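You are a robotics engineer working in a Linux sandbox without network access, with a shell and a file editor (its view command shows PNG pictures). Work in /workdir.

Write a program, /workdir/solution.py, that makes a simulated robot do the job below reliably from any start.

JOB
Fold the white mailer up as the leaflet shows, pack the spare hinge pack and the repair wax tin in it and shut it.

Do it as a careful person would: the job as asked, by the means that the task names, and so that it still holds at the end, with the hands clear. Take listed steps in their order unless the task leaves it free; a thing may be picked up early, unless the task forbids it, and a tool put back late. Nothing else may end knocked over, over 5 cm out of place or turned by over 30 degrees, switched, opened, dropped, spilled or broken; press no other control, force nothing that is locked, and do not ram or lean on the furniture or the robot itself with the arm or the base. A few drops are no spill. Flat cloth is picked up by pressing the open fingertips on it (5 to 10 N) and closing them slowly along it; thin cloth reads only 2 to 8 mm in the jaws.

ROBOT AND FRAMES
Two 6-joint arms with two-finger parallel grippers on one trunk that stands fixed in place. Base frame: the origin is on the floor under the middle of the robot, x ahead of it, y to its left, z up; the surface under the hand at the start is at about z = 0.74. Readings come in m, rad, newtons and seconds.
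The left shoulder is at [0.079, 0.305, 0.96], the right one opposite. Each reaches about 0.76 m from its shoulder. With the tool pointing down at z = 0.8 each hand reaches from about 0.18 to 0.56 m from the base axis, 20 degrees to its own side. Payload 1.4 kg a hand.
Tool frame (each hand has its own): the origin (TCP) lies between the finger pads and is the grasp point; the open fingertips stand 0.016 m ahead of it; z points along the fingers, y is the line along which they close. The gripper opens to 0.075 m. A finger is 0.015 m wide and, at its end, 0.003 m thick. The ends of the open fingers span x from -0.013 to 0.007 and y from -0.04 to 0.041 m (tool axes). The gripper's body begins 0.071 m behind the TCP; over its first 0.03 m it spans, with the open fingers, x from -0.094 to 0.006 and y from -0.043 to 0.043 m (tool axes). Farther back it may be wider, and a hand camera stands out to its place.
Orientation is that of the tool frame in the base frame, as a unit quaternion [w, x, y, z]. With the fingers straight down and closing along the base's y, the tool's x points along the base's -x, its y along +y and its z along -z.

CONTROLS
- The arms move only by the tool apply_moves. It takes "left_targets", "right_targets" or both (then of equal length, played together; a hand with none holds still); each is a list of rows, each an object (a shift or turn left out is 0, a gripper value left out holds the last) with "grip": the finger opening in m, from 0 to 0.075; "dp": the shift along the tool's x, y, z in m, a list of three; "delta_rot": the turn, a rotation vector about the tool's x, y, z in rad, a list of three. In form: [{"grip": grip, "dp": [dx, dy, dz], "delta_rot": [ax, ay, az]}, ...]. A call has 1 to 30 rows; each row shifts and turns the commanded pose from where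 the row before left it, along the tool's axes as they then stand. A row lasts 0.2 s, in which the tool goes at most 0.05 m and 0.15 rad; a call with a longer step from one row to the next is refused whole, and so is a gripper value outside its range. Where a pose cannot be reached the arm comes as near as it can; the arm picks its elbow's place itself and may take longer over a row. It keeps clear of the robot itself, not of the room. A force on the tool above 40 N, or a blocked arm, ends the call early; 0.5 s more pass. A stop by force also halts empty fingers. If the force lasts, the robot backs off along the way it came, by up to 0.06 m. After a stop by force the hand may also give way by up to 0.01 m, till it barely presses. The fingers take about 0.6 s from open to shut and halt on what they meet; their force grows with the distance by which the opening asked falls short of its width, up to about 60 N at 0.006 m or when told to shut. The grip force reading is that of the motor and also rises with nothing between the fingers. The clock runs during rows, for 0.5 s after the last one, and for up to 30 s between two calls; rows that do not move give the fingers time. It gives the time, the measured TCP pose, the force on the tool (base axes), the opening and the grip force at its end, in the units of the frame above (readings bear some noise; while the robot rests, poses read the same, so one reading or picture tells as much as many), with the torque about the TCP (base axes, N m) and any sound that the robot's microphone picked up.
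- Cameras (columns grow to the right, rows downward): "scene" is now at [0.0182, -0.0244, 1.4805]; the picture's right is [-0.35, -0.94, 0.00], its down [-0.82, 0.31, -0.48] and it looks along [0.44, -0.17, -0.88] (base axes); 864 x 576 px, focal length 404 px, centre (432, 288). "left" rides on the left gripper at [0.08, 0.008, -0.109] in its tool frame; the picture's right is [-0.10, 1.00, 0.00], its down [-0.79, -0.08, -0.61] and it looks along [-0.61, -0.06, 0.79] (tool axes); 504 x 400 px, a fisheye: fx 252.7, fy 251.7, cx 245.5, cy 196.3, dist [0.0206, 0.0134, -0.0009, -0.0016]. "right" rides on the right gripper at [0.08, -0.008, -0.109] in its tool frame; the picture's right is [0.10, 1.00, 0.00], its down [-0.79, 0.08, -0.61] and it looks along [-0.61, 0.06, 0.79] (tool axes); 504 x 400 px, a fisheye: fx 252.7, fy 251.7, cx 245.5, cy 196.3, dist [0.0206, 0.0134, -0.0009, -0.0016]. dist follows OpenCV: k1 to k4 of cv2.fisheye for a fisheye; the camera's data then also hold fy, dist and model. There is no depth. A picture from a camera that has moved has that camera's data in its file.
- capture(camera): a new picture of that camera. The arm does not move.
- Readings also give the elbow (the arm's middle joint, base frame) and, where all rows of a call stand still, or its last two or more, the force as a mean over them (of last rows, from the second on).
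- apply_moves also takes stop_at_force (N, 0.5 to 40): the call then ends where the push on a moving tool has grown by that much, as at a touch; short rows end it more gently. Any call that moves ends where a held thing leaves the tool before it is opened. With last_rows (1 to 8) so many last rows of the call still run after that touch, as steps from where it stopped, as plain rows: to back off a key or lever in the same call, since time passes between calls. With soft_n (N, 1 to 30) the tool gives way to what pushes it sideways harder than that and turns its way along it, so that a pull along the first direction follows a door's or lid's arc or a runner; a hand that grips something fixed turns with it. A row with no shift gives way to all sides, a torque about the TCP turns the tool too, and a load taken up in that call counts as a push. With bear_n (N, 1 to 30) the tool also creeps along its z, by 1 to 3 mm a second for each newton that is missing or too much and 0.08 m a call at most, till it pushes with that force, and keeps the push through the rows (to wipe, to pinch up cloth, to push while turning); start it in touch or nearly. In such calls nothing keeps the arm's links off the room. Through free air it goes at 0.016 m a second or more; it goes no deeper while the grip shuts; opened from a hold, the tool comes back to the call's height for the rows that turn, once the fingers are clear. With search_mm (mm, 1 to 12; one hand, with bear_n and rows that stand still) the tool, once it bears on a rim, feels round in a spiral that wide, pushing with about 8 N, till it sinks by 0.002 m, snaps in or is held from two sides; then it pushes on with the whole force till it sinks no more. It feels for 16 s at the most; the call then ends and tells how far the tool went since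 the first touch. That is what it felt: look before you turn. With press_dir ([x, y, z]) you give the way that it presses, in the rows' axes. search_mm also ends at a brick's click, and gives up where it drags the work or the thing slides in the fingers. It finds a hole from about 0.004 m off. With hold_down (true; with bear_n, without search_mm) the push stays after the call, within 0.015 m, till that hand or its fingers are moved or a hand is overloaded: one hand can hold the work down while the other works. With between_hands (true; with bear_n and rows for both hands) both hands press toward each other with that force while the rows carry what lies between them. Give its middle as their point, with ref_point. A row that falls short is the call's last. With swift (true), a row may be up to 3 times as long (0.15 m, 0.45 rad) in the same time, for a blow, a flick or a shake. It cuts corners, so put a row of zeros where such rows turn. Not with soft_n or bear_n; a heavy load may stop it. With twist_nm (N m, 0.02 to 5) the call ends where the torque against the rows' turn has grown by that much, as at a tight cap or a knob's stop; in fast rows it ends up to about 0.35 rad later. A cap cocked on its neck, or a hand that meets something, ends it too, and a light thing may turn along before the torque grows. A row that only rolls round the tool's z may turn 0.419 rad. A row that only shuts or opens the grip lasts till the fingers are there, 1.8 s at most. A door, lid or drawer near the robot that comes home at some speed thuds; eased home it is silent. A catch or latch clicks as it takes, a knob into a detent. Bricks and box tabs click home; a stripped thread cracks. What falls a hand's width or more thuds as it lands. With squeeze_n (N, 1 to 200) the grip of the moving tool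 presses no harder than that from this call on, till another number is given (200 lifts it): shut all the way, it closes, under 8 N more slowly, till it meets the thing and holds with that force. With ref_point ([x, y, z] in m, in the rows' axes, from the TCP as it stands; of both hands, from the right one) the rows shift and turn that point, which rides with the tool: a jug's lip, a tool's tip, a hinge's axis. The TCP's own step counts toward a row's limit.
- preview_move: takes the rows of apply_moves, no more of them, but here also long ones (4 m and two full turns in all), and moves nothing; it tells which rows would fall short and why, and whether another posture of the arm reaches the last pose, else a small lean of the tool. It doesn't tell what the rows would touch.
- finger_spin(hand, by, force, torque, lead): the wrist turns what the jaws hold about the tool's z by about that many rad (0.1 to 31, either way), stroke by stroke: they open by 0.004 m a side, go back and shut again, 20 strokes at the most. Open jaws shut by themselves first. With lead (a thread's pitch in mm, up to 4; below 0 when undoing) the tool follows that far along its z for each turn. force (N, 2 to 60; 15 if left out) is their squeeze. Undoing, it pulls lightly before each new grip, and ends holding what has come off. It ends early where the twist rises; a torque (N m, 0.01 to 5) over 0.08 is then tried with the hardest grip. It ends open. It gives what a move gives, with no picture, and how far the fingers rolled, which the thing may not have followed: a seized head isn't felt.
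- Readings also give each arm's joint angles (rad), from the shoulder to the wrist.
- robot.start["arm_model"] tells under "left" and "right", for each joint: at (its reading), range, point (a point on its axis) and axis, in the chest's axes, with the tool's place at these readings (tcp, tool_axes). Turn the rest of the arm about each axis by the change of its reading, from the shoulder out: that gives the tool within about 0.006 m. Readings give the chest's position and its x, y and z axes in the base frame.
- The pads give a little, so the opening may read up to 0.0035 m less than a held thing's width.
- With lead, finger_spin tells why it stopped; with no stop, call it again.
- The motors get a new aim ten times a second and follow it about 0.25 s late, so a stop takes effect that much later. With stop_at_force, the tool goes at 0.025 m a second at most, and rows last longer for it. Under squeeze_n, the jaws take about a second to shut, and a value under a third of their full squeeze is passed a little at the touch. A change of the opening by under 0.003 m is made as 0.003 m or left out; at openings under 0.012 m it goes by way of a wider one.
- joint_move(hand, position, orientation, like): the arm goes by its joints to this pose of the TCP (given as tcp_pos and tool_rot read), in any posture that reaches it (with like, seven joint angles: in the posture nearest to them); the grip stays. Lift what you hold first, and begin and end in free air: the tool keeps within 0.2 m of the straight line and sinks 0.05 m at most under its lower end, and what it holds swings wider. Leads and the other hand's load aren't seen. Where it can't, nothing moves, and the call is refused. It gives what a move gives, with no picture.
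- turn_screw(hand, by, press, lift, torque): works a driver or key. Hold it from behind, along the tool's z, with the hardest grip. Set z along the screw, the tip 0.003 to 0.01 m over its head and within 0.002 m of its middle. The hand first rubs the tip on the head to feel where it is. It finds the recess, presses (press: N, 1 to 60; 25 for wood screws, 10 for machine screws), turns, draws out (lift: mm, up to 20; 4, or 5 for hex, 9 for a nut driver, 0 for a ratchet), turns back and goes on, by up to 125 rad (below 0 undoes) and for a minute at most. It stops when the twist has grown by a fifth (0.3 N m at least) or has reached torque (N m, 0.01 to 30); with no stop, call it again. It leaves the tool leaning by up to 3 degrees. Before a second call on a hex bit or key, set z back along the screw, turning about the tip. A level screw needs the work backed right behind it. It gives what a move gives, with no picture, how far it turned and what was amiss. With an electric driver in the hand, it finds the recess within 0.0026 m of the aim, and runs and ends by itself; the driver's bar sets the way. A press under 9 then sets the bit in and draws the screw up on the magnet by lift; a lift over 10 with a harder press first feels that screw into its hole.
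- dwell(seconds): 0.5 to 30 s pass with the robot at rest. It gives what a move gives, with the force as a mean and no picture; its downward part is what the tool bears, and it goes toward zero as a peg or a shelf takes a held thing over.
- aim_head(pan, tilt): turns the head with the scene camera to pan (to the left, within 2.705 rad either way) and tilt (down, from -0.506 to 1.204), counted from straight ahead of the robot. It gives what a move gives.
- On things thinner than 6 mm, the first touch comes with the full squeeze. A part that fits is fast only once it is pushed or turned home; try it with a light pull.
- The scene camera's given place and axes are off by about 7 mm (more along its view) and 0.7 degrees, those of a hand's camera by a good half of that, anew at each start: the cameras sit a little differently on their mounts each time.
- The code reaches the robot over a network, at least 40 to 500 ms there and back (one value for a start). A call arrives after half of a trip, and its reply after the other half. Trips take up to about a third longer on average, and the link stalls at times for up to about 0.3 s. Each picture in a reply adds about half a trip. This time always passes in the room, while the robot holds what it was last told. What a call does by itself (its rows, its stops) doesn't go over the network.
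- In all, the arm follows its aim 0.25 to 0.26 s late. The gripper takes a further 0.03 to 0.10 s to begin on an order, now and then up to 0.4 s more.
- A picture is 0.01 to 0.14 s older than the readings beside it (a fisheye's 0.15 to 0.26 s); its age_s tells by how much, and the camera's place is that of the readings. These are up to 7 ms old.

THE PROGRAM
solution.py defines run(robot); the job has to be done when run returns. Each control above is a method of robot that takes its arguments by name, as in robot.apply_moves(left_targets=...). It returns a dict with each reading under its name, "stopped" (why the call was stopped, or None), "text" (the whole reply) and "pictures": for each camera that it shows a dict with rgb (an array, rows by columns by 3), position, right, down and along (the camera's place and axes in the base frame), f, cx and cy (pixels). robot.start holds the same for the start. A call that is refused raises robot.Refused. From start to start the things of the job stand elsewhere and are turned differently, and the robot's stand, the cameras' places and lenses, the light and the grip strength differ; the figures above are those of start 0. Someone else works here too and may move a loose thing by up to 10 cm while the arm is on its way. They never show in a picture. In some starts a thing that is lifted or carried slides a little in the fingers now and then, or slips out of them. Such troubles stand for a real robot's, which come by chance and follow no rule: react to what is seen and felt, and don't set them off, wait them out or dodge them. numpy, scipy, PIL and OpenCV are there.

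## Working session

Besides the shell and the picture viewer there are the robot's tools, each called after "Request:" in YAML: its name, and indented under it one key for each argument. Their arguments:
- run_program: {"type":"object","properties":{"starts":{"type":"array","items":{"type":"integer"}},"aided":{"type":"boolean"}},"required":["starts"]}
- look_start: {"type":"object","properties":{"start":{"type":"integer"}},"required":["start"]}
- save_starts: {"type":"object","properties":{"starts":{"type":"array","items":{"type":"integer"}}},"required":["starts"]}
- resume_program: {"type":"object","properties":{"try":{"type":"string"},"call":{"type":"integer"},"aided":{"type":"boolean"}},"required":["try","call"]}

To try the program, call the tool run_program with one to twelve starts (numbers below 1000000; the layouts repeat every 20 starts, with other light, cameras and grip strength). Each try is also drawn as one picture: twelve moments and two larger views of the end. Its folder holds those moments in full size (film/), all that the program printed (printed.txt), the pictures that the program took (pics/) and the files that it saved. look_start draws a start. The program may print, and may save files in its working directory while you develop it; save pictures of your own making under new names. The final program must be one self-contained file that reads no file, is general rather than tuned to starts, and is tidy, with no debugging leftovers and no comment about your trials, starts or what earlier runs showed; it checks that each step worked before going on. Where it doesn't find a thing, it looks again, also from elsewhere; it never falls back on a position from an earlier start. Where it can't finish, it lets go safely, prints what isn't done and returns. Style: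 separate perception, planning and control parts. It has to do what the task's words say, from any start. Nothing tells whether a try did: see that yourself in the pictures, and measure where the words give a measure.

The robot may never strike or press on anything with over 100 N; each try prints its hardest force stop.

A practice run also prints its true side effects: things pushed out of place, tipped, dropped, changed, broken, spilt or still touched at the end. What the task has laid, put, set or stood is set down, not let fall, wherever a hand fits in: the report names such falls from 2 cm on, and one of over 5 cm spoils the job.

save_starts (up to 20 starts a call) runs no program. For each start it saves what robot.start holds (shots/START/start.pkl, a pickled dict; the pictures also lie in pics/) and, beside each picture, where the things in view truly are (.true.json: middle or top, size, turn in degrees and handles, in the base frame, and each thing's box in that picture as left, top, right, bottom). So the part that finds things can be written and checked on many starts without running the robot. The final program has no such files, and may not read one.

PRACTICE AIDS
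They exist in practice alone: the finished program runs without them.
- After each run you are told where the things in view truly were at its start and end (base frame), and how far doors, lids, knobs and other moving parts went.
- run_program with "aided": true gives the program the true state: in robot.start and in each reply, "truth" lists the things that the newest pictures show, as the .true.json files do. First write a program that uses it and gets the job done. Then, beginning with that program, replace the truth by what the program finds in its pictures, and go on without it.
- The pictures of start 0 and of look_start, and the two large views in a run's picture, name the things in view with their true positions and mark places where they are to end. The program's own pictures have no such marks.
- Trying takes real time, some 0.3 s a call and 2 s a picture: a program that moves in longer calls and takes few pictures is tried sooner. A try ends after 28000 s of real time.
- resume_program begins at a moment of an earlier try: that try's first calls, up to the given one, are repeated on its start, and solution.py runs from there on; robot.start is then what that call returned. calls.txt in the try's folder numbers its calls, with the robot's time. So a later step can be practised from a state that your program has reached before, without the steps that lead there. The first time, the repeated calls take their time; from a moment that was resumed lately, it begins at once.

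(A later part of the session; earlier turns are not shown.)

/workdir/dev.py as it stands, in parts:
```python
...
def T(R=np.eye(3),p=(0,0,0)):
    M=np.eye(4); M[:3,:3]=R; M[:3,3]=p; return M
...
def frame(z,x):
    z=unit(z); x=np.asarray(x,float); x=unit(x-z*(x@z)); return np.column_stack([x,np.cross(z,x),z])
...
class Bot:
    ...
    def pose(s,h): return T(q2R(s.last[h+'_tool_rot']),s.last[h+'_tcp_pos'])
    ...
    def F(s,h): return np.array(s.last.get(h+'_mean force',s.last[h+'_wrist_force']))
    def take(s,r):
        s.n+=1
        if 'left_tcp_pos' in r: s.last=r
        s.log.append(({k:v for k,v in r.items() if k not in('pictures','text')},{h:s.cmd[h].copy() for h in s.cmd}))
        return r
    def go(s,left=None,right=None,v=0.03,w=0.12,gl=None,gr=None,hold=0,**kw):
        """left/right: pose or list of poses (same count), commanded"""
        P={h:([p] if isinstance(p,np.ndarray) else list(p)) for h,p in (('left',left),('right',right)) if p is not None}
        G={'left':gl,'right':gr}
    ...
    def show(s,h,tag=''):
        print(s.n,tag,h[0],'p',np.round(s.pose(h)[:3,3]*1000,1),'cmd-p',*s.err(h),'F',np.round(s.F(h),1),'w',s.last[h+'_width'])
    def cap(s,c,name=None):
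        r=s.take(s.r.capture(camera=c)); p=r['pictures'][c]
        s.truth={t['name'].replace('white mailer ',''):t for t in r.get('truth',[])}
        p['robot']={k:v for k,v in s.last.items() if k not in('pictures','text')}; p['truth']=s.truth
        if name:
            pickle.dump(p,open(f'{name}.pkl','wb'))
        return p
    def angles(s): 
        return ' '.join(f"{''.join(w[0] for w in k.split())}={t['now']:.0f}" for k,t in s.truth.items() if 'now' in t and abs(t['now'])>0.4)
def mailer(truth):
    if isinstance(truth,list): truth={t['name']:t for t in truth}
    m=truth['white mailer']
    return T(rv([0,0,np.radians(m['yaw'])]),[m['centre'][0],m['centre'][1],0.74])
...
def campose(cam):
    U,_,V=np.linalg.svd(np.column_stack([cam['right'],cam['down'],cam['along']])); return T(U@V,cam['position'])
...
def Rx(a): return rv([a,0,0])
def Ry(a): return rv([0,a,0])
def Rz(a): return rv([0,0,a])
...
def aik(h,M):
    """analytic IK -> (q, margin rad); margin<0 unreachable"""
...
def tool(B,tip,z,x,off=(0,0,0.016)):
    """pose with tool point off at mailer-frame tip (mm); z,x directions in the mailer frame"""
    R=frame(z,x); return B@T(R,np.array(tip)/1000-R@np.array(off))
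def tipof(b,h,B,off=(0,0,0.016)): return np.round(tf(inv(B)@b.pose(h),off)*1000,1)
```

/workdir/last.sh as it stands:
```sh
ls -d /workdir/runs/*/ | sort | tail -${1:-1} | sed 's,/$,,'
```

```bash
cd /workdir; cat $(./last.sh)/printed.txt | tr -s ' '
```

```text
--- 0.15 0.075 15
4 down L [-20.2 -2.3 0.5] R [271.6 -0.7 -0.7] [1.6 0.6 6. ] 
5 in L [-20.1 -2.2 0.5] R [240.5 -3.9 -0.4] [ 3.8 -3.5 2.4] 
6 10 L [-20.1 -2.2 0.5] R [239.8 -4.1 1.6] [ 2.7 -1.2 -1.4] 
8 20 L [-20.1 -2.2 0.5] R [238.5 -7.1 5.5] [ 1.2 0.1 -2.8] row=0 ([0.395, 0.06, 0.741], -97.0)
10 30 L [-20. -2.2 0.5] R [237.6 -6. 15.9] [ 0.9 0.1 -2.7] row=0 ([0.395, 0.06, 0.741], -97.0)
12 45 L [-20. -2.2 0.4] R [237.5 -6. 30.6] [ 0.6 0.2 -2.7] row=0 ([0.395, 0.06, 0.741], -97.0)
--- 0.3 0.075 15
15 down L [-19.9 -2.1 0.5] R [267.5 -3.9 -0.8] [-0.4 0.4 4.2] 
16 in L [-19.9 -2.1 0.5] R [240.7 -4.7 -0.3] [ 3.2 -3.5 2.8] 
17 10 L [-20. -2.1 0.5] R [239.7 -4.7 1.8] [ 3. -1.2 -1. ] 
19 20 L [-20. -2.1 0.5] R [239.8 -4.9 4.5] [ 2.8 1. -3.1] rwt=0 row=2 ([0.395, 0.06, 0.741], -97.0)
21 30 L [-20. -2.1 0.5] R [239.2 -4.9 14.2] [ 1.7 -0.1 -2.8] riw=2 rwt=2 row=4 ([0.395, 0.06, 0.741], -97.0)
23 45 L [-19.9 -2. 0.4] R [237. -5.7 30.5] [ 0.7 -0.1 -2.8] riw=1 rwt=1 ([0.395, 0.06, 0.741], -97.0)
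--- 0.5 0.075 15
26 down L [-19.9 -1.9 0.4] R [266.9 -3.7 -0.9] [0.5 0.2 3.8] 
27 in L [-20. -1.8 0.3] R [262.6 -4.1 -0.8] [11.9 -0.7 14. ] 
28 10 L [-19.9 -1.9 0.4] R [240. -5.7 2.1] [ 2.3 -0.7 -0.4] 
30 20 L [-19.8 -1.9 0.4] R [236.4 -8.9 6. ] [ 0.6 -0.4 -2.8] riw=1 rwt=0 ([0.395, 0.06, 0.741], -97.0)
32 30 L [-19.8 -1.9 0.4] R [235.7 -7.9 15.2] [ 0.1 0. -2.8] riw=1 rwt=0 ([0.395, 0.06, 0.741], -97.0)
34 45 L [-19.8 -1.9 0.4] R [235.4 -7.5 30.4] [ 0.4 -0.4 -2.6] riw=1 rwt=0 ([0.395, 0.06, 0.741], -97.0)
--- 0.8 0.075 15
37 down L [-19.8 -1.8 0.3] R [266.5 -1.6 -1.6] [0.3 0.3 1.9] 
38 in L [-19.9 -1.7 0.3] R [239.3 5.9 -1.5] [7.2 1.7 4.8] 
39 10 L [-19.9 -1.7 0.3] R [239.3 6.3 -0.4] [ 5. 4.2 -1.8] 
41 20 L [-19.9 -1.7 0.3] R [239. 6.2 7.1] [ 4.6 3.8 -2.7] riw=1 rwt=1 row=2 ([0.395, 0.06, 0.741], -97.0)
43 30 L [-19.8 -1.7 0.3] R [231.4 2.1 18.8] [ 0.4 2.9 -2.7] riw=1 rwt=1 ([0.395, 0.06, 0.741], -97.0)
45 45 L [-19.7 -1.6 0.3] R [232.1 -1. 33.5] [ 0.6 2. -2.7] riw=1 rwt=1 ([0.395, 0.06, 0.741], -97.0)
--- 1.1 0.075 15
48 down L [-19.7 -1.6 0.3] R [263.7 -14. -2.3] [-0.5 -3.7 2.9] 
49 in L [-19.7 -1.5 0.3] R [229.9 3.1 -1.9] [5.3 2.7 2.1] 
50 10 L [-19.6 -1.6 0.3] R [227.6 0.9 4.3] [ 1.1 2.8 -3.7] 
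52 20 L [-19.6 -1.6 0.3] R [227.4 1.2 13.4] [ 1.1 3. -3.7] riw=3 rwt=3 row=7 ([0.395, 0.06, 0.741], -97.0)
54 30 L [-19.6 -1.5 0.3] R [227.1 2.1 23.4] [ 1.3 3.2 -3.8] riw=4 rwt=4 row=10 ([0.395, 0.06, 0.741], -97.0)
56 45 L [-19.6 -1.5 0.3] R [227.4 1.7 37.7] [ 0.9 2.9 -3.8] riw=6 rwt=6 row=13 ([0.395, 0.06, 0.741], -97.0)
--- 0.0 0 15
59 down L [-19.5 -1.3 0.3] R [262.6 3.3 -1. ] [0.2 0.7 1.5] 
60 in L [-19.5 -1.3 0.2] R [242.5 -0.2 -0.7] [ 5.3 -3.4 2. ] 
61 10 L [-19.5 -1.3 0.2] R [243. -1.2 2.6] [ 4.1 -0.3 -1.2] 
63 20 L [-19.5 -1.3 0.2] R [242.8 -1.2 5.6] [ 3.7 1.3 -2.5] riw=1 rwt=1 row=2 ([0.395, 0.06, 0.741], -97.0)
65 30 L [-19.5 -1.3 0.3] R [241.9 -1.3 16.1] [ 2.5 1.3 -2.4] riw=2 rwt=3 row=4 ([0.395, 0.06, 0.741], -97.0)
67 45 L [-19.5 -1.3 0.3] R [235.6 -6.2 31.2] [ 0.5 0.1 -2.6] riw=1 rwt=1 ([0.395, 0.06, 0.741], -97.0)
--- -0.2 0 15
70 down L [-19.3 -1.1 0.2] R [263.1 -2.7 0.1] [-0.1 0.5 4.6] 
71 in L [-19.4 -1.1 0.2] R [243.5 -1.1 0.7] [ 6.3 -3.4 2.3] 
72 10 L [-19.4 -1.1 0.2] R [244.1 -1.5 4. ] [ 4.8 -0.5 -1.1] 
74 20 L [-19.3 -1.1 0.2] R [244. -1.6 8.3] [ 3.7 1.2 -2.1] riw=1 rwt=1 row=2 ([0.395, 0.06, 0.741], -98.0)
76 30 L [-19.3 -1.1 0.2] R [243.1 -1.6 15.5] [ 2.9 1. -2.9] riw=2 rwt=2 row=4 ([0.395, 0.06, 0.741], -98.0)
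78 45 L [-19.3 -1.1 0.2] R [235.3 -4.8 31.6] [ 0.6 0.2 -2.6] riw=1 ([0.395, 0.06, 0.741], -98.0)
--- 0.3 0.075 25
81 down L [-19.2 -1. 0.2] R [264.9 -1.7 -0.8] [-0.5 0.4 3.5] 
82 in L [-19.2 -1. 0.2] R [239.4 -3.4 -0.4] [ 7.2 -3.9 4.2] 
83 10 L [-19.2 -1. 0.2] R [239.5 -3. 2.2] [ 6. -1.5 -0.5] 
85 20 L [-19.2 -1. 0.2] R [239.5 -3.1 4.2] [ 4.9 0.9 -2.6] riw=1 row=2 ([0.395, 0.06, 0.741], -98.0)
87 30 L [-19.2 -1. 0.2] R [239. -3.1 13.9] [ 3.9 1.4 -3. ] riw=2 rwt=2 row=4 ([0.395, 0.06, 0.741], -98.0)
89 45 L [-19.2 -1. 0.2] R [237.1 -3. 28.2] [ 2.8 0.7 -2.8] riw=4 rwt=5 row=8 ([0.395, 0.06, 0.741], -98.0)
 
```

```bash
cd /workdir
cat > solution.py <<'E'
import sys; sys.path.insert(0,'/workdir')
from dev import *
def run(robot):
    b=Bot(robot); B=mailer(robot.start['truth'])
    b.take(robot.aim_head(pan=0,tilt=1.1))
    L=lambda x,y,z: tool(B,[x,y,z],[0.6,0.1,-1],[-0.5,-1,0])
    def st(tag,cap=True):
        if cap: b.cap('scene')
        m=b.truth['white mailer'] if cap else None
        print(b.n,tag,'R',tipof(b,'right',B),np.round(B[:3,:3].T@b.F('right'),1),b.angles() if cap else '',(m['centre'],m['yaw']) if cap else '')
    y=-95
    Rr=lambda x,z,t: tool(B,[x,y,z],[-np.sin(t),0,-np.cos(t)],[0,-1,0])
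    b.go(left=L(-20,0,60),right=Rr(200,60,1.05),gl=0,gr=0,hold=2); b.go(left=L(-20,0,-25))
    b.go(right=[Rr(185,-8,1.05)],hold=2); st('down',False)
    b.go(right=Rr(145,-6,1.05),v=0.005,hold=2); st('in')
    a0=0
    for a in (20,40,60,75,90,105,120,135,150,165):
        arc=lambda d: Rr(105+45*np.cos(np.radians(d))+3*np.sin(np.radians(d)),45*np.sin(np.radians(d))+(8 if d<90 else 0),1.05)
        b.go(right=[arc(d) for d in np.arange(0,a+1,5)],v=0.01,hold=2); st(('fold',a))
        b.go(right=[arc(d) for d in np.arange(a,-1,-15)]+[arc(0)],hold=2); st('rel')
    b.take(robot.dwell(seconds=10)); st('10s')
    b.take(robot.dwell(seconds=30)); st('40s')
    print(' '*3000)
E
```

```text
(no output)
```

Request:
run_program:
  starts: [11]
  aided: true

```text
start 11: the program ran to its end; ended at 144 s after 52 calls; force stops 0; side effects: spares box is still touched; picture: runs/007_start11/film.png
truly, at the start (base frame, m): white mailer middle [0.395, 0.06, 0.741], turned -97.0 degrees; spare hinge pack middle [0.352, 0.373, 0.75], turned -128.0 degrees; white mailer inside top [0.399, 0.06, 0.743], turned -97.0 degrees; repair wax tin middle [0.491, -0.223, 0.749], turned -63.0 degrees; white mailer left front ear middle [0.315, 0.207, 0.741], turned to -0.0 degrees (shut 90.0, open 0.0); white mailer front wall middle [0.297, 0.073, 0.741], turned to 0.0 degrees (shut 90.0, open 0.0); white mailer left outer wall middle [0.413, 0.2, 0.741], turned to 0.0 degrees (shut 90.0, open 0.0); white mailer left wall top middle [0.418, 0.236, 0.741], turned to 0.0 degrees (shut 90.0, open 0.0); white mailer left inner wall middle [0.422, 0.271, 0.741], turned to 0.0 degrees (shut 90.0, open 0.0); white mailer left back ear middle [0.509, 0.181,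 0.741], turned to 0.0 degrees (shut 90.0, open 0.0); white mailer right front ear middle [0.28, -0.061, 0.741], turned to -0.0 degrees (shut 90.0, open 0.0); white mailer back wall middle [0.493, 0.048, 0.741], turned to -0.0 degrees (shut 90.0, open 0.0); white mailer right outer wall middle [0.376, -0.079, 0.741], turned to 0.0 degrees (shut 90.0, open 0.0); white mailer right inner wall middle [0.367, -0.15, 0.741], turned to 0.0 degrees (shut 90.0, open 0.0); white mailer right wall top middle [0.372, -0.115, 0.741], turned to 0.0 degrees (shut 90.0, open 0.0); white mailer right back ear middle [0.474, -0.086, 0.741], turned to 0.0 degrees (shut 90.0, open 0.0)
truly, at the end (base frame, m): white mailer middle [0.396, 0.058, 0.741], turned -97.0 degrees; spare hinge pack middle [0.352, 0.373, 0.75], turned -128.0 degrees; white mailer inside top [0.4, 0.057, 0.743], turned -97.0 degrees; repair wax tin middle [0.491, -0.223, 0.749], turned -63.0 degrees; white mailer front wall middle [0.298, 0.071, 0.742], turned to 0.0 degrees (shut 90.0, open 0.0); white mailer back wall middle [0.495, 0.045, 0.741], turned to 0.0 degrees (shut 90.0, open 0.0); white mailer right front ear middle [0.282, -0.063, 0.742], turned to 0.0 degrees (shut 90.0, open 0.0); white mailer left outer wall middle [0.415, 0.198, 0.741], turned to 0.0 degrees (shut 90.0, open 0.0); white mailer right wall top middle [0.374, -0.117, 0.741], turned to -0.0 degrees (shut 90.0, open 0.0); white mailer right inner wall middle [0.369, -0.153, 0.741], turned to 0.0 degrees (shut 90.0, open 0.0); white mailer right outer wall middle [0.378, -0.082, 0.741], turned to 0.0 degrees (shut 90.0, open 0.0); white mailer left front ear middle [0.317, 0.204, 0.742], turned to 0.0 degrees (shut 90.0, open 0.0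); white mailer left back ear middle [0.511, 0.179, 0.741], turned to 0.0 degrees (shut 90.0, open 0.0); white mailer left wall top middle [0.419, 0.233, 0.741], turned to -0.0 degrees (shut 90.0, open 0.0); white mailer right back ear middle [0.476, -0.088, 0.741], turned to 0.0 degrees (shut 90.0, open 0.0); white mailer left inner wall middle [0.424, 0.268, 0.741], turned to 0.0 degrees (shut 90.0, open 0.0)
truly, parts that move: white mailer left front ear turns from 90 (shut) to 0 (open) degrees: -0 at the start, -0 to -0 on the way, 0 at the end; white mailer front wall turns from 90 (shut) to 0 (open) degrees: 0 at the start, 0 to 0 on the way, 0 at the end; white mailer left outer wall turns from 90 (shut) to 0 (open) degrees: 0 at the start, 0 to 0 on the way, 0 at the end; white mailer left wall top turns from 90 (shut) to 0 (open) degrees: 0 at the start, 0 to 0 on the way, -0 at the end; white mailer left inner wall turns from 90 (shut) to 0 (open) degrees: 0 at the start, 0 to 0 on the way, 0 at the end; white mailer left back ear turns from 90 (shut) to 0 (open) degrees: 0 at the start, 0 to 0 on the way, 0 at the end; white mailer right front ear turns from 90 (shut) to 0 (open) degrees: -0 at the start, -0 to -0 on the way, 0 at the end; white mailer back wall turns from 90 (shut) to 0 (open) degrees: -0 at the start, -0 to -0 on the way, 0 at the end
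```

```bash
cd /workdir; cat $(./last.sh)/printed.txt | tr -s ' '
```

```text
4 down R [212.1 -87.6 64.3] [1.8 0.8 1.4] 
6 in R [168.8 -87.1 72.5] [1.1 0.6 2.5] ([0.396, 0.059, 0.741], -97.0)
8 ('fold', 20) R [171.6 -93.1 92.5] [-0.4 2.4 -3. ] ([0.396, 0.059, 0.741], -97.0)
10 rel R [171.5 -90.6 86.5] [ 0.3 -0. 2.5] ([0.396, 0.059, 0.741], -97.0)
12 ('fold', 40) R [166.1 -95.6 103.9] [ 0.3 0.8 -3.2] ([0.396, 0.059, 0.741], -97.0)
14 rel R [172.5 -92. 84.6] [-0.4 -0.5 2.6] ([0.396, 0.059, 0.741], -97.0)
16 ('fold', 60) R [157.2 -99.9 111. ] [ 0.9 0.1 -3.3] ([0.396, 0.059, 0.741], -97.0)
18 rel R [173.8 -89.7 83.1] [-0.5 0.1 2. ] ([0.396, 0.059, 0.741], -97.0)
20 ('fold', 75) R [ 148.8 -103.9 112. ] [ 0.9 0.3 -2.8] ([0.396, 0.059, 0.741], -97.0)
22 rel R [173.6 -88. 82.1] [-0.6 0.1 2.2] ([0.396, 0.059, 0.741], -97.0)
24 ('fold', 90) R [ 136.4 -100.5 115.2] [ 1.6 -1.3 0.4] ([0.396, 0.059, 0.741], -97.0)
26 rel R [173. -87.6 81.5] [-0.4 -0.3 2. ] ([0.396, 0.059, 0.741], -97.0)
28 ('fold', 105) R [ 124.6 -100.1 114.2] [ 2.2 -2.7 2.1] ([0.396, 0.059, 0.741], -97.0)
30 rel R [175.2 -89. 82.8] [-0.4 0. 2.4] ([0.396, 0.059, 0.741], -97.0)
32 ('fold', 120) R [ 114.4 -100.2 110.4] [ 2.5 -2.8 1.7] ([0.396, 0.059, 0.741], -97.0)
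34 rel R [174.2 -88.4 81.4] [-0.5 0.2 2.4] ([0.396, 0.058, 0.741], -97.0)
36 ('fold', 135) R [ 104.4 -100.5 102.4] [ 2.2 -2.4 1.8] ([0.396, 0.058, 0.741], -97.0)
38 rel R [173.2 -88.2 82.1] [-0.2 0.4 2.1] ([0.396, 0.058, 0.741], -97.0)
41 ('fold', 150) R [ 97. -99. 94.] [ 2.3 -2.2 1.8] ([0.396, 0.058, 0.741], -97.0)
43 rel R [174.4 -89. 82.5] [-0.5 -0.2 2.4] ([0.396, 0.058, 0.741], -97.0)
46 ('fold', 165) R [ 92.1 -98.9 82.4] [ 2.4 -2.4 2.3] ([0.396, 0.058, 0.741], -97.0)
48 rel R [171.6 -88.2 83.3] [-0.6 0.2 2.3] ([0.396, 0.058, 0.741], -97.0)
50 10s R [172.4 -88.9 82.7] [-0.5 0.2 2.2] ([0.396, 0.058, 0.741], -97.0)
52 40s R [173.8 -90.2 81.5] [-0.4 -0.2 1.9] ([0.396, 0.058, 0.741], -97.0)
 
```

```bash
cd /workdir; python3 - <<'E'
import re
s=open('dev.py').read()
s=s.replace("""        if 'left_tcp_pos' in r: s.last=r
""","""        if 'left_tcp_pos' in r:
            s.last=r
            for l in r['text'].split('\\n'):
                if not l.startswith(('time_s','left_','right_','chest','head pan','left joints allow','right joints allow')): print('  !',s.n,l[:400])
""")
open('dev.py','w').write(s)
import sys; sys.path.insert(0,'/workdir')
from dev import *
for i,pts in ((1,[(983-864,558),(1591-864,575)]),(4,[(168,503),(710,513),(660,359),(215,357)]),(8,[(117,511),(715,399),(168,342)]),(13,[(1018-864,490),(1085-864,343)])):
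    c=pickle.load(open(f'shots/{i}/start.pkl','rb'))['pictures']['scene']; M=campose(c)
    for u,v in pts:
        d=M[:3,:3]@[(u-c['cx'])/c['f'],(v-c['cy'])/c['f'],1]; print(i,M[:3,3]+d*(0.893-M[2,3])/d[2])
E
cat > solution.py <<'E'
import sys; sys.path.insert(0,'/workdir')
from dev import *
def run(robot):
    b=Bot(robot); B=mailer(robot.start['truth'])
    b.take(robot.aim_head(pan=0,tilt=1.1))
    L=lambda x,y,z: tool(B,[x,y,z],[0.6,0.1,-1],[-0.5,-1,0])
    def st(tag,cap=True):
        if cap: b.cap('scene')
        m=b.truth['white mailer'] if cap else None
        print(b.n,tag,'R',tipof(b,'right',B),np.round(B[:3,:3].T@b.F('right'),1),b.angles() if cap else '',(m['centre'],m['yaw']) if cap else '')
    y=-95
    Rr=lambda x,z,t: tool(B,[x,y,z],[-np.sin(t),0,-np.cos(t)],[0,-1,0])
    b.go(left=L(-20,0,60),right=Rr(200,60,1.05),gl=0,gr=0,hold=2); b.show('right'); 
    b.cmd['right']=b.pose('right')
    y=95
    b.go(right=Rr(200,60,1.05));b.show('right')
    b.go(left=L(-20,0,-25))
    b.go(right=[Rr(185,-8,1.05)],hold=2); st('down',False)
    b.go(right=Rr(145,-6,1.05),v=0.005,hold=2); st('in')
    a0=0
    for a in (20,40,60,75,90,105,120,135,150,165):
        arc=lambda d: Rr(105+45*np.cos(np.radians(d))+3*np.sin(np.radians(d)),45*np.sin(np.radians(d))+(8 if d<90 else 0),1.05)
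        b.go(right=[arc(d) for d in np.arange(0,a+1,5)],v=0.01,hold=2); st(('fold',a))
        b.go(right=[arc(d) for d in np.arange(a,-1,-15)]+[arc(0)],hold=2); st('rel')
    b.take(robot.dwell(seconds=10)); st('10s')
    b.take(robot.dwell(seconds=30)); st('40s')
    print(' '*3000)
E
```

```text
1 [-0.0729  0.4192  0.893 ]
1 [-0.0569 -0.3893  0.893 ]
4 [-0.0783  0.4008  0.893 ]
4 [-0.0871 -0.418   0.893 ]
4 [ 0.144  -0.4091  0.893 ]
4 [0.1439 0.392  0.893 ]
8 [-0.0757  0.4144  0.893 ]
8 [ 0.1426 -0.4018  0.893 ]
8 [0.1538 0.4341 0.893 ]
13 [-0.0766  0.4011  0.893 ]
13 [0.1466 0.4026 0.893 ]
```

Request:
run_program:
  starts: [11]
  aided: true

```text
start 11: the program ran to its end; ended at 147 s after 53 calls; force stops 0; side effects: spares box is still touched; picture: runs/008_start11/film.png
truly, at the start (base frame, m): white mailer middle [0.395, 0.06, 0.741], turned -97.0 degrees; spare hinge pack middle [0.352, 0.373, 0.75], turned -128.0 degrees; white mailer inside top [0.399, 0.06, 0.743], turned -97.0 degrees; repair wax tin middle [0.491, -0.223, 0.749], turned -63.0 degrees; white mailer left front ear middle [0.315, 0.207, 0.741], turned to -0.0 degrees (shut 90.0, open 0.0); white mailer front wall middle [0.297, 0.073, 0.741], turned to 0.0 degrees (shut 90.0, open 0.0); white mailer left outer wall middle [0.413, 0.2, 0.741], turned to 0.0 degrees (shut 90.0, open 0.0); white mailer left wall top middle [0.418, 0.236, 0.741], turned to 0.0 degrees (shut 90.0, open 0.0); white mailer left inner wall middle [0.422, 0.271, 0.741], turned to 0.0 degrees (shut 90.0, open 0.0); white mailer left back ear middle [0.509, 0.181, 0.741], turned to 0.0 degrees (shut 90.0, open 0.0); white mailer right front ear middle [0.28, -0.061, 0.741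], turned to -0.0 degrees (shut 90.0, open 0.0); white mailer back wall middle [0.493, 0.048, 0.741], turned to -0.0 degrees (shut 90.0, open 0.0); white mailer right outer wall middle [0.376, -0.079, 0.741], turned to 0.0 degrees (shut 90.0, open 0.0); white mailer right inner wall middle [0.367, -0.15, 0.741], turned to 0.0 degrees (shut 90.0, open 0.0); white mailer right wall top middle [0.372, -0.115, 0.741], turned to 0.0 degrees (shut 90.0, open 0.0); white mailer right back ear middle [0.474, -0.086, 0.741], turned to 0.0 degrees (shut 90.0, open 0.0)
truly, at the end (base frame, m): white mailer middle [0.397, 0.057, 0.741], turned -97.0 degrees; spare hinge pack middle [0.352, 0.373, 0.75], turned -128.0 degrees; white mailer inside top [0.401, 0.057, 0.743], turned -97.0 degrees; repair wax tin middle [0.504, -0.202, 0.749], turned -62.0 degrees; white mailer right back ear middle [0.476, -0.089, 0.742], turned to 0.0 degrees (shut 90.0, open 0.0); white mailer front wall middle [0.299, 0.07, 0.742], turned to 0.0 degrees (shut 90.0, open 0.0); white mailer right wall top middle [0.374, -0.118, 0.741], turned to -0.0 degrees (shut 90.0, open 0.0); white mailer right outer wall middle [0.379, -0.083, 0.741], turned to 0.0 degrees (shut 90.0, open 0.0); white mailer back wall middle [0.495, 0.044, 0.741], turned to 0.0 degrees (shut 90.0, open 0.0); white mailer right inner wall middle [0.369, -0.153, 0.741], turned to 0.0 degrees (shut 90.0, open 0.0); white mailer right lid wing middle [0.577, -0.089, 0.742], turned to 0.0 degrees (shut 90.0, open 0.0); white mailer left outer wall middle [0.415, 0.197, 0.741], turned to 0.0 degrees (shut 90.0, open 0.0); white mailer left front ear middle [0.317, 0.203, 0.742], turned to -0.0 degrees (shut 90.0, open 0.0);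 white mailer left back ear middle [0.511, 0.178, 0.741], turned to 0.0 degrees (shut 90.0, open 0.0); white mailer left wall top middle [0.42, 0.232, 0.741], turned to -0.0 degrees (shut 90.0, open 0.0); white mailer right front ear middle [0.283, -0.064, 0.742], turned to -0.0 degrees (shut 90.0, open 0.0)
truly, parts that move: white mailer left front ear turns from 90 (shut) to 0 (open) degrees: -0 at the start, -0 to -0 on the way, -0 at the end; white mailer front wall turns from 90 (shut) to 0 (open) degrees: 0 at the start, 0 to 0 on the way, 0 at the end; white mailer left outer wall turns from 90 (shut) to 0 (open) degrees: 0 at the start, 0 to 0 on the way, 0 at the end; white mailer left wall top turns from 90 (shut) to 0 (open) degrees: 0 at the start, 0 to 0 on the way, -0 at the end; white mailer left inner wall turns from 90 (shut) to 0 (open) degrees: 0 at the start, 0 to 0 on the way, 0 at the end; white mailer left back ear turns from 90 (shut) to 0 (open) degrees: 0 at the start, 0 to 0 on the way, 0 at the end; white mailer right front ear turns from 90 (shut) to 0 (open) degrees: -0 at the start, -0 to -0 on the way, -0 at the end; white mailer back wall turns from 90 (shut) to 0 (open) degrees: -0 at the start, -0 to -0 on the way, 0 at the end
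```

```bash
cd /workdir; cat $(./last.sh)/printed.txt | tr -s ' '
```

```text
 ! 2 right hand out of reach, approached as far as the arm can: row 13 (row 13: the arm would meet the robot's body; short by 0.011 m and 0.035 rad)
2 r p [ 274.5 -154.5 811.3] cmd-p [ 0.1 13.8 -3.3] [ 3.6 -0.3 -0.7] F [ 0.8 -1.4 0.6] w 0.0
3 r p [ 468. -161.6 814.3] cmd-p [-4.8 -2.3 -6.3] [-0.6 1.6 0.7] F [-4.7 2.5 1.7] w 0.0
5 down R [183.4 100. 11.1] [ 1.4 -4.8 5.7] 
7 in R [141. 104. 14.2] [1.1 0.8 2. ] ([0.396, 0.058, 0.741], -97.0)
9 ('fold', 20) R [144. 95.5 17.3] [-0.8 4.7 -3.7] ([0.396, 0.058, 0.741], -97.0)
11 rel R [145. 95.9 16.3] [ 0. 0.1 -0.1] ([0.396, 0.058, 0.741], -97.0)
13 ('fold', 40) R [140.6 97.9 31.3] [ 0.4 4.5 -3.3] ([0.396, 0.058, 0.741], -97.0)
15 rel R [143.3 97.6 25.7] [ 0.4 -1.4 1.9] ([0.396, 0.058, 0.741], -97.0)
17 ('fold', 60) R [129.6 95.6 40.8] [ 0.3 4.8 -3.1] ([0.396, 0.058, 0.741], -97.0)
19 rel R [142.8 95.9 23.2] [-0.2 -2.3 2.1] ([0.396, 0.058, 0.741], -97.0)
21 ('fold', 75) R [119.4 91.8 43.6] [ 0.4 4.3 -2.9] ([0.396, 0.058, 0.741], -97.0)
23 rel R [143.3 96.2 18.6] [-0. -2.3 2. ] ([0.396, 0.058, 0.741], -97.0)
25 ('fold', 90) R [109.4 93. 45. ] [ 0.4 2.2 -1.2] ([0.396, 0.058, 0.741], -97.0)
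27 rel R [146. 97.3 17.5] [-0.4 -2.4 1.8] ([0.396, 0.058, 0.741], -97.0)
29 ('fold', 105) R [97.7 92.3 45.6] [ 0.6 0.8 -0.3] ([0.396, 0.058, 0.741], -97.0)
31 rel R [144.3 97.2 18.1] [-0.5 -1.8 2.2] ([0.397, 0.058, 0.741], -97.0)
33 ('fold', 120) R [86.6 90.4 46.5] [ 1.2 -2.9 0.6] ([0.397, 0.058, 0.741], -97.0)
35 rel R [143.9 97.2 18. ] [-0.3 -2.1 1.9] ([0.397, 0.058, 0.741], -97.0)
37 ('fold', 135) R [76. 92.9 48.7] [ 1.7 -4.5 2.4] ([0.397, 0.058, 0.741], -97.0)
39 rel R [144.5 97.3 18.4] [-0.5 -3.1 1.7] ([0.397, 0.058, 0.741], -97.0)
42 ('fold', 150) R [68.9 94.6 39.2] [ 2. -4.6 2.6] ([0.397, 0.058, 0.741], -97.0)
44 rel R [144.3 97.4 18.8] [-0.3 -2.5 2.4] ([0.397, 0.057, 0.741], -97.0)
47 ('fold', 165) R [63.3 95. 28.1] [ 2.2 -4.1 2.4] ([0.397, 0.057, 0.741], -97.0)
49 rel R [145. 96.5 17.9] [-0.6 -2.1 1.9] ([0.397, 0.057, 0.741], -97.0)
51 10s R [145.7 97. 17.4] [-0.3 -1.6 1.8] ([0.397, 0.057, 0.741], -97.0)
53 40s R [146.8 97.2 16.1] [-0.1 -1.3 1.5] ([0.397, 0.057, 0.741], -97.0)
 
```

```bash
cd /workdir
python3 - <<'E'
s=open('/workdir/solution.py').read()
s=s.replace("""    y=-95
""","    y=95\n").replace("""    b.cmd['right']=b.pose('right')
    y=95
    b.go(right=Rr(200,60,1.05));b.show('right')
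""","").replace("[0.6,0.1,-1]","[0.5,0.3,-1]")
open('/workdir/solution.py','w').write(s)
E
```

```text
(no output)
```

Request:
run_program:
  starts: [7]
  aided: true

```text
start 7: the program ran to its end; ended at 130 s after 52 calls; force stops 0; side effects: spares box is still touched; picture: runs/009_start7/film.png
truly, at the start (base frame, m): white mailer middle [0.348, -0.082, 0.741], turned -80.0 degrees; spare hinge pack middle [0.376, 0.283, 0.75], turned 69.0 degrees; white mailer inside top [0.352, -0.081, 0.743], turned -80.0 degrees; repair wax tin middle [0.483, -0.503, 0.749], turned -126.0 degrees; white mailer right front ear middle [0.274, -0.231, 0.741], turned to -0.0 degrees (shut 90.0, open 0.0); white mailer right outer wall middle [0.371, -0.221, 0.741], turned to 0.0 degrees (shut 90.0, open 0.0); white mailer right wall top middle [0.377, -0.256, 0.741], turned to 0.0 degrees (shut 90.0, open 0.0); white mailer right inner wall middle [0.383, -0.291, 0.741], turned to 0.0 degrees (shut 90.0, open 0.0); white mailer left wall top middle [0.318, 0.093, 0.741], turned to 0.0 degrees (shut 90.0, open 0.0); white mailer left outer wall middle [0.324, 0.057, 0.741], turned to 0.0 degrees (shut 90.0, open 0.0); white mailer left front ear middle [0.229, 0.035, 0.741], turned to -0.0 degrees (shut 90.0, open 0.0); white mailer left inner wall middle [0.313, 0.127, 0.741], turned to 0.0 degrees (shut 90.0, open 0.0); white mailer right back ear middle [0.467, -0.199, 0.741], turned to 0.0 degrees (shut 90.0, open 0.0); white mailer front wall middle [0.25, -0.098, 0.741], turned to 0.0 degrees (shut 90.0, open 0.0); white mailer left back ear middle [0.422, 0.067, 0.741], turned to 0.0 degrees (shut 90.0, open 0.0); white mailer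 back wall middle [0.446, -0.065, 0.741], turned to -0.0 degrees (shut 90.0, open 0.0)
truly, at the end (base frame, m): white mailer middle [0.359, -0.098, 0.741], turned -80.0 degrees; spare hinge pack middle [0.376, 0.283, 0.75], turned 69.0 degrees; white mailer inside top [0.363, -0.098, 0.743], turned -80.0 degrees; repair wax tin middle [0.483, -0.503, 0.749], turned -126.0 degrees; white mailer right back ear middle [0.478, -0.215, 0.741], turned to 0.0 degrees (shut 90.0, open 0.0); white mailer right outer wall middle [0.383, -0.237, 0.741], turned to -0.0 degrees (shut 90.0, open 0.0); white mailer right wall top middle [0.389, -0.273, 0.742], turned to 0.0 degrees (shut 90.0, open 0.0); white mailer back wall middle [0.457, -0.082, 0.741], turned to 0.0 degrees (shut 90.0, open 0.0); white mailer left outer wall middle [0.336, 0.041, 0.742], turned to 0.0 degrees (shut 90.0, open 0.0); white mailer right inner wall middle [0.395, -0.307, 0.742], turned to -0.0 degrees (shut 90.0, open 0.0); white mailer left back ear middle [0.433, 0.051, 0.742], turned to 0.0 degrees (shut 90.0, open 0.0); white mailer right lid wing middle [0.575, -0.185, 0.742], turned to 0.0 degrees (shut 90.0, open 0.0); white mailer front wall middle [0.262, -0.115, 0.742], turned to 0.0 degrees (shut 90.0, open 0.0); white mailer left wall top middle [0.33, 0.076, 0.742], turned to -0.0 degrees (shut 90.0, open 0.0); white mailer left front ear middle [0.24, 0.019, 0.742], turned to 0.0 degrees (shut 90.0, open 0.0); white mailer left inner wall middle [0.324, 0.111, 0.742], turned to -0.0 degrees (shut 90.0, open 0.0)
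truly, parts that move: white mailer right front ear turns from 90 (shut) to 0 (open) degrees: -0 at the start, -0 to -0 on the way, -0 at the end; white mailer right outer wall turns from 90 (shut) to 0 (open) degrees: 0 at the start, 0 to 0 on the way, -0 at the end; white mailer right wall top turns from 90 (shut) to 0 (open) degrees: 0 at the start, 0 to 0.1 on the way, 0 at the end; white mailer right inner wall turns from 90 (shut) to 0 (open) degrees: 0 at the start, 0 to 0 on the way, -0 at the end; white mailer left wall top turns from 90 (shut) to 0 (open) degrees: 0 at the start, 0 to 0 on the way, -0 at the end; white mailer left outer wall turns from 90 (shut) to 0 (open) degrees: 0 at the start, 0 to 0 on the way, 0 at the end; white mailer left front ear turns from 90 (shut) to 0 (open) degrees: -0 at the start, -0 to -0 on the way, 0 at the end; white mailer left inner wall turns from 90 (shut) to 0 (open) degrees: 0 at the start, 0 to 0 on the way, -0 at the end
```

```bash
cd /workdir; cat $(./last.sh)/printed.txt | tr -s ' '
```

```text
 ! 2 right hand out of reach, approached as far as the arm can: row 9 (row 9: joint 4 at its end (1 is at the shoulder); short by 0.02 m and 0.105 rad)
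2 r p [ 465.8 -274.2 818.4] cmd-p [ 12.9 -1.9 -10.4] [7.6 1.6 0.7] F [-7.3 2.7 0. ] w 0.0
4 down R [192.5 81.3 12.4] [0.6 0.1 1.6] 
6 in R [149.7 76.7 6.8] [6. 4.6 2. ] ([0.358, -0.096, 0.741], -80.0)
8 ('fold', 20) R [146.4 77.6 18.7] [ 3.8 6. -2.9] ([0.358, -0.096, 0.741], -80.0)
10 rel R [147.2 77.3 18. ] [ 0.3 0.1 -0.1] ([0.358, -0.096, 0.741], -80.0)
12 ('fold', 40) R [139.3 76.2 32.3] [ 3.6 6. -2.7] ([0.358, -0.096, 0.741], -80.0)
14 rel R [144.2 78.8 28.4] [-3.1 -5.2 2.2] ([0.358, -0.096, 0.741], -80.0)
16 ('fold', 60) R [128.2 75.4 41. ] [ 3.3 5.9 -2.3] ([0.358, -0.096, 0.741], -80.0)
18 rel R [145.7 82.4 24. ] [-3.2 -5.3 1.9] ([0.358, -0.096, 0.741], -80.0)
20 ('fold', 75) R [117.7 75. 43.6] [ 3.6 6.1 -2.4] ([0.358, -0.096, 0.741], -80.0)
22 rel R [146.7 85.1 22.8] [-3.3 -5.9 1.7] ([0.358, -0.096, 0.741], -80.0)
24 ('fold', 90) R [108.7 77.7 38.4] [ 2.8 4.8 -1.6] ([0.358, -0.096, 0.741], -80.0)
26 rel R [146.5 85.2 22.3] [-3.4 -6. 1.7] ([0.358, -0.096, 0.741], -80.0)
28 ('fold', 105) R [97.5 74.4 30.9] [ 3. 5.5 -2. ] ([0.358, -0.096, 0.741], -80.0)
30 rel R [146. 85.1 22.8] [-3.4 -6. 1.6] ([0.358, -0.097, 0.741], -80.0)
32 ('fold', 120) R [87.4 75.4 25.7] [ 2.4 5.5 -2.3] ([0.358, -0.097, 0.741], -80.0)
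34 rel R [147.7 85.2 22.2] [-3.4 -5.9 1.8] ([0.358, -0.097, 0.741], -80.0)
36 ('fold', 135) R [78.8 75.9 18.8] [ 2.6 5.3 -2.2] ([0.359, -0.097, 0.741], -80.0)
38 rel R [145.7 84.7 23.2] [-3.4 -5.9 1.6] ([0.359, -0.097, 0.741], -80.0)
41 ('fold', 150) R [72.7 79.7 14.6] [ 2.3 3.8 -1.4] ([0.359, -0.097, 0.741], -80.0)
43 rel R [146.9 85.9 24.1] [-3.6 -5.9 1.6] ([0.359, -0.097, 0.741], -80.0)
46 ('fold', 165) R [68.8 83.2 10. ] [1.4 2.6 0.2] ([0.359, -0.097, 0.741], -80.0)
48 rel R [146.9 85.3 24.5] [-3.3 -5.8 1.8] ([0.359, -0.098, 0.741], -80.0)
50 10s R [147.9 85.8 23.9] [-3. -4.7 1.6] ([0.359, -0.098, 0.741], -80.0)
52 40s R [149.5 86.1 22.5] [-2.2 -3.3 1.3] ([0.359, -0.098, 0.741], -80.0)
 
```

```bash
cd /workdir; cat >> dev.py <<'E'
def afk(h,q,pts=False):
    s=1 if h=='right' else -1
    A=T(Rz(s*q[0]),[0.06,-s*0.3,0.96])@T(Ry(q[1]),[0.02,0,0]); Bm=A@T(Ry(q[2]-np.pi/2),[0,0,0.264]); C=Bm@T(Ry(q[3]-np.pi/2),[0.245,0,0.06])
    D=C@T(Rx(-s*(q[4]-np.pi/2)),[0,0,-0.074]); M=D@T(Rz(-s*q[5]))@T(np.diag([-1,1,-1.]),[-0.044,0,-0.166])
    if not pts: return M
    P=np.array([[0.06,-s*0.3,0.96],A[:3,3],Bm[:3,3],C[:3,3],D[:3,3],D[:3,3]]); X=np.array([[0,0,s],A[:3,1],A[:3,1],A[:3,1],-s*C[:3,0],-s*D[:3,2]])
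    return M,P,X
def ajac(h,q,p=None):
    M,P,X=afk(h,q,True); p=M[:3,3] if p is None else p
    return np.vstack([np.cross(X,p-P).T,X.T])
def jline(b,h,q,step=0.05):
    q0=aik(h,b.cmd[h])[0]; n=int(np.abs(q-q0).max()/step)+1
    return [afk(h,q0+(q-q0)*i/n) for i in range(1,n+1)]
E
cat > solution.py <<'E'
import sys; sys.path.insert(0,'/workdir')
from dev import *
def run(robot):
    b=Bot(robot); rng=np.random.default_rng(1)
    qc={'left':np.array([-0.1,0.6,1.7,0.6,1.57,0]),'right':np.array([-0.1,0.6,1.7,0.6,1.57,0])}
    def both(q,step,**k):
        P={h:jline(b,h,q[h],step) for h in q}; b.go(**P,v=0.049,w=0.149,**k)
    both(qc,0.05,hold=3,gl=0,gr=0)
    q=dict(qc)
    for i in range(70):
        for h in q:
            while True:
                n=q[h]+rng.normal(0,1,6)*[0.1,0.1,0.1,0.15,0.15,0.2]*(1 if i%3 else 0.3)+0.15*(qc[h]-q[h])
                M=afk(h,n)
                if 0.79<M[2,3]<0.95 and 0.26<M[0,3]<0.52 and 0.15<abs(M[1,3])<0.5 and aik(h,M)[1]>0.1: break
            q[h]=n
        both(q,0.03 if i%2 else 0.06,hold=3 if i%4<2 else 0)
    # press tests
    P=lambda h,d: T(frame([0,0,-1],[-1,0,0]),np.array([0.36,0.42 if h=='left' else -0.42,0.756])+np.array(d)/1000)
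    both({h:aik(h,P(h,[0,0,50]))[0] for h in q},0.05,hold=3)
    for d in ([0,0,-10],[0,0,-20],[0,0,-30],[0,0,-40],[10,0,-40],[-10,0,-40],[0,10,-40],[0,-10,-40],[0,0,-40],[0,0,-30],[0,0,-20],[0,0,-10],[0,0,0],[0,0,20]):
        b.go(left=P('left',d),right=P('right',d),hold=5)
    pickle.dump(b.log,open('log.pkl','wb'))
    print(' '*3000)
E
```

```text
(no output)
```

Request:
run_program:
  starts: [4,15]

```text
start 4: the program ran to its end; ended at 195 s after 86 calls; force stops 0; side effects: none; picture: runs/010_start4/film.png
truly, at the start (base frame, m): white mailer middle [0.494, -0.126, 0.741], turned 156.0 degrees; spare hinge pack middle [0.384, 0.162, 0.75], turned -70.0 degrees; white mailer inside top [0.492, -0.13, 0.743], turned 156.0 degrees; repair wax tin middle [0.49, -0.499, 0.749], turned 114.0 degrees; white mailer right inner wall middle [0.301, -0.038, 0.741], turned to 0.0 degrees (shut 90.0, open 0.0); white mailer right wall top middle [0.333, -0.053, 0.741], turned to 0.0 degrees (shut 90.0, open 0.0); white mailer right outer wall middle [0.366, -0.068, 0.741], turned to 0.0 degrees (shut 90.0, open 0.0); white mailer right front ear middle [0.412, 0.019, 0.741], turned to -0.0 degrees (shut 90.0, open 0.0); white mailer right back ear middle [0.331, -0.159, 0.741], turned to 0.0 degrees (shut 90.0, open 0.0); white mailer tuck flap middle [0.374, -0.39, 0.741], turned to -0.0 degrees (shut 90.0, open 0.0); white mailer front wall middle [0.535, -0.036, 0.741], turned to 0.0 degrees (shut 90.0, open 0.0); white mailer right lid wing middle [0.302, -0.256, 0.741], turned to 0.0 degrees (shut 90.0, open 0.0); white mailer back wall middle [0.453, -0.216, 0.741], turned to -0.0 degrees (shut 90.0, open 0.0); white mailer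 lid middle [0.413, -0.305, 0.741], turned to 0.0 degrees (shut 90.0, open 0.0); white mailer left lid wing middle [0.523, -0.356, 0.741], turned to 0.0 degrees (shut 90.0, open 0.0)
truly, at the end (base frame, m): white mailer middle [0.494, -0.125, 0.741], turned 156.0 degrees; spare hinge pack middle [0.384, 0.162, 0.75], turned -70.0 degrees; white mailer inside top [0.493, -0.129, 0.743], turned 156.0 degrees; repair wax tin middle [0.49, -0.499, 0.749], turned 114.0 degrees; white mailer tuck flap middle [0.375, -0.39, 0.742], turned to -0.0 degrees (shut 90.0, open 0.0); white mailer lid middle [0.413, -0.304, 0.742], turned to 0.0 degrees (shut 90.0, open 0.0); white mailer left lid wing middle [0.523, -0.356, 0.742], turned to -0.0 degrees (shut 90.0, open 0.0); white mailer right lid wing middle [0.302, -0.256, 0.742], turned to -0.0 degrees (shut 90.0, open 0.0); white mailer back wall middle [0.453, -0.216, 0.741], turned to -0.0 degrees (shut 90.0, open 0.0); white mailer left back ear middle [0.577, -0.27, 0.742], turned to 0.0 degrees (shut 90.0, open 0.0); white mailer right back ear middle [0.331, -0.159, 0.742], turned to 0.0 degrees (shut 90.0, open 0.0); white mailer left outer wall middle [0.623, -0.184, 0.742], turned to 0.0 degrees (shut 90.0, open 0.0); white mailer right outer wall middle [0.366, -0.067, 0.742], turned to 0.0 degrees (shut 90.0, open 0.0); white mailer left wall top middle [0.655, -0.198, 0.742], turned to 0.0 degrees (shut 90.0, open 0.0); white mailer right wall top middle [0.333, -0.052, 0.742], turned to -0.0 degrees (shut 90.0, open 0.0); white mailer left inner wall middle [0.688, -0.213, 0.742], turned to 0.0 degrees (shut 90.0, open 0.0)
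truly, parts that move: white mailer right inner wall turns from 90 (shut) to 0 (open) degrees: 0 at the start, 0 to 0 on the way, -0 at the end; white mailer right wall top turns from 90 (shut) to 0 (open) degrees: 0 at the start, 0 to 0 on the way, -0 at the end; white mailer right outer wall turns from 90 (shut) to 0 (open) degrees: 0 at the start, 0 to 0 on the way, 0 at the end; white mailer right front ear turns from 90 (shut) to 0 (open) degrees: -0 at the start, -0 to -0 on the way, -0 at the end; white mailer right back ear turns from 90 (shut) to 0 (open) degrees: 0 at the start, 0 to 0 on the way, 0 at the end; white mailer tuck flap turns from 90 (shut) to 0 (open) degrees: -0 at the start, -0 to -0 on the way, -0 at the end; white mailer front wall turns from 90 (shut) to 0 (open) degrees: 0 at the start, 0 to 0 on the way, 0 at the end; white mailer right lid wing turns from 90 (shut) to 0 (open) degrees: 0 at the start, 0 to 0 on the way, -0 at the end

start 15: the program ran to its end; ended at 190 s after 86 calls; force stops 0; side effects: none; picture: runs/010_start15/film.png
truly, at the start (base frame, m): white mailer middle [0.412, -0.143, 0.741], turned -120.0 degrees; spare hinge pack middle [0.57, 0.234, 0.75], turned -9.0 degrees; white mailer inside top [0.415, -0.145, 0.743], turned -120.0 degrees; repair wax tin middle [0.539, -0.463, 0.749], turned 162.0 degrees; white mailer right inner wall middle [0.306, -0.326, 0.741], turned to 0.0 degrees (shut 90.0, open 0.0); white mailer right wall top middle [0.324, -0.296, 0.741], turned to 0.0 degrees (shut 90.0, open 0.0); white mailer right outer wall middle [0.342, -0.265, 0.741], turned to 0.0 degrees (shut 90.0, open 0.0); white mailer right back ear middle [0.429, -0.308, 0.741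], turned to 0.0 degrees (shut 90.0, open 0.0); white mailer right front ear middle [0.26, -0.211, 0.741], turned to -0.0 degrees (shut 90.0, open 0.0); white mailer right lid wing middle [0.523, -0.347, 0.741], turned to 0.0 degrees (shut 90.0, open 0.0)
truly, at the end (base frame, m): white mailer middle [0.412, -0.143, 0.741], turned -120.0 degrees; spare hinge pack middle [0.57, 0.234, 0.75], turned -9.0 degrees; white mailer inside top [0.415, -0.145, 0.743], turned -120.0 degrees; repair wax tin middle [0.539, -0.463, 0.749], turned 162.0 degrees; white mailer right inner wall middle [0.306, -0.326, 0.741], turned to 0.0 degrees (shut 90.0, open 0.0); white mailer right back ear middle [0.429, -0.308, 0.741], turned to 0.0 degrees (shut 90.0, open 0.0); white mailer right wall top middle [0.324, -0.296, 0.741], turned to 0.0 degrees (shut 90.0, open 0.0); white mailer right outer wall middle [0.342, -0.265, 0.741], turned to 0.0 degrees (shut 90.0, open 0.0); white mailer right lid wing middle [0.523, -0.347, 0.741], turned to 0.0 degrees (shut 90.0, open 0.0); white mailer right front ear middle [0.26, -0.211, 0.741], turned to -0.0 degrees (shut 90.0, open 0.0); white mailer back wall middle [0.498, -0.192, 0.741], turned to -0.0 degrees (shut 90.0, open 0.0); white mailer lid middle [0.582, -0.241, 0.741], turned to -0.0 degrees (shut 90.0, open 0.0); white mailer front wall middle [0.326, -0.093, 0.741], turned to 0.0 degrees (shut 90.0, open 0.0); white mailer tuck flap middle [0.663, -0.287, 0.741], turned to -0.0 degrees (shut 90.0, open 0.0); white mailer left back ear middle [0.564, -0.074, 0.741], turned to 0.0 degrees (shut 90.0, open 0.0); white mailer left lid wing middle [0.644, -0.136, 0.741], turned to 0.0 degrees (shut 90.0, open 0.0)
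truly, parts that move: white mailer right inner wall turns from 90 (shut) to 0 (open) degrees: 0 at the start, 0 to 0 on the way, 0 at the end; white mailer right wall top turns from 90 (shut) to 0 (open) degrees: 0 at the start, 0 to 0 on the way, 0 at the end; white mailer right outer wall turns from 90 (shut) to 0 (open) degrees: 0 at the start, 0 to 0 on the way, 0 at the end; white mailer right back ear turns from 90 (shut) to 0 (open) degrees: 0 at the start, 0 to 0 on the way, 0 at the end; white mailer right front ear turns from 90 (shut) to 0 (open) degrees: -0 at the start, -0 to -0 on the way, -0 at the end; white mailer right lid wing turns from 90 (shut) to 0 (open) degrees: 0 at the start, 0 to 0 on the way, 0 at the end; white mailer back wall turns from 90 (shut) to 0 (open) degrees: -0 at the start, -0 to -0 on the way, -0 at the end; white mailer lid turns from 90 (shut) to 0 (open) degrees: -0 at the start, -0 to -0 on the way, -0 at the end
```

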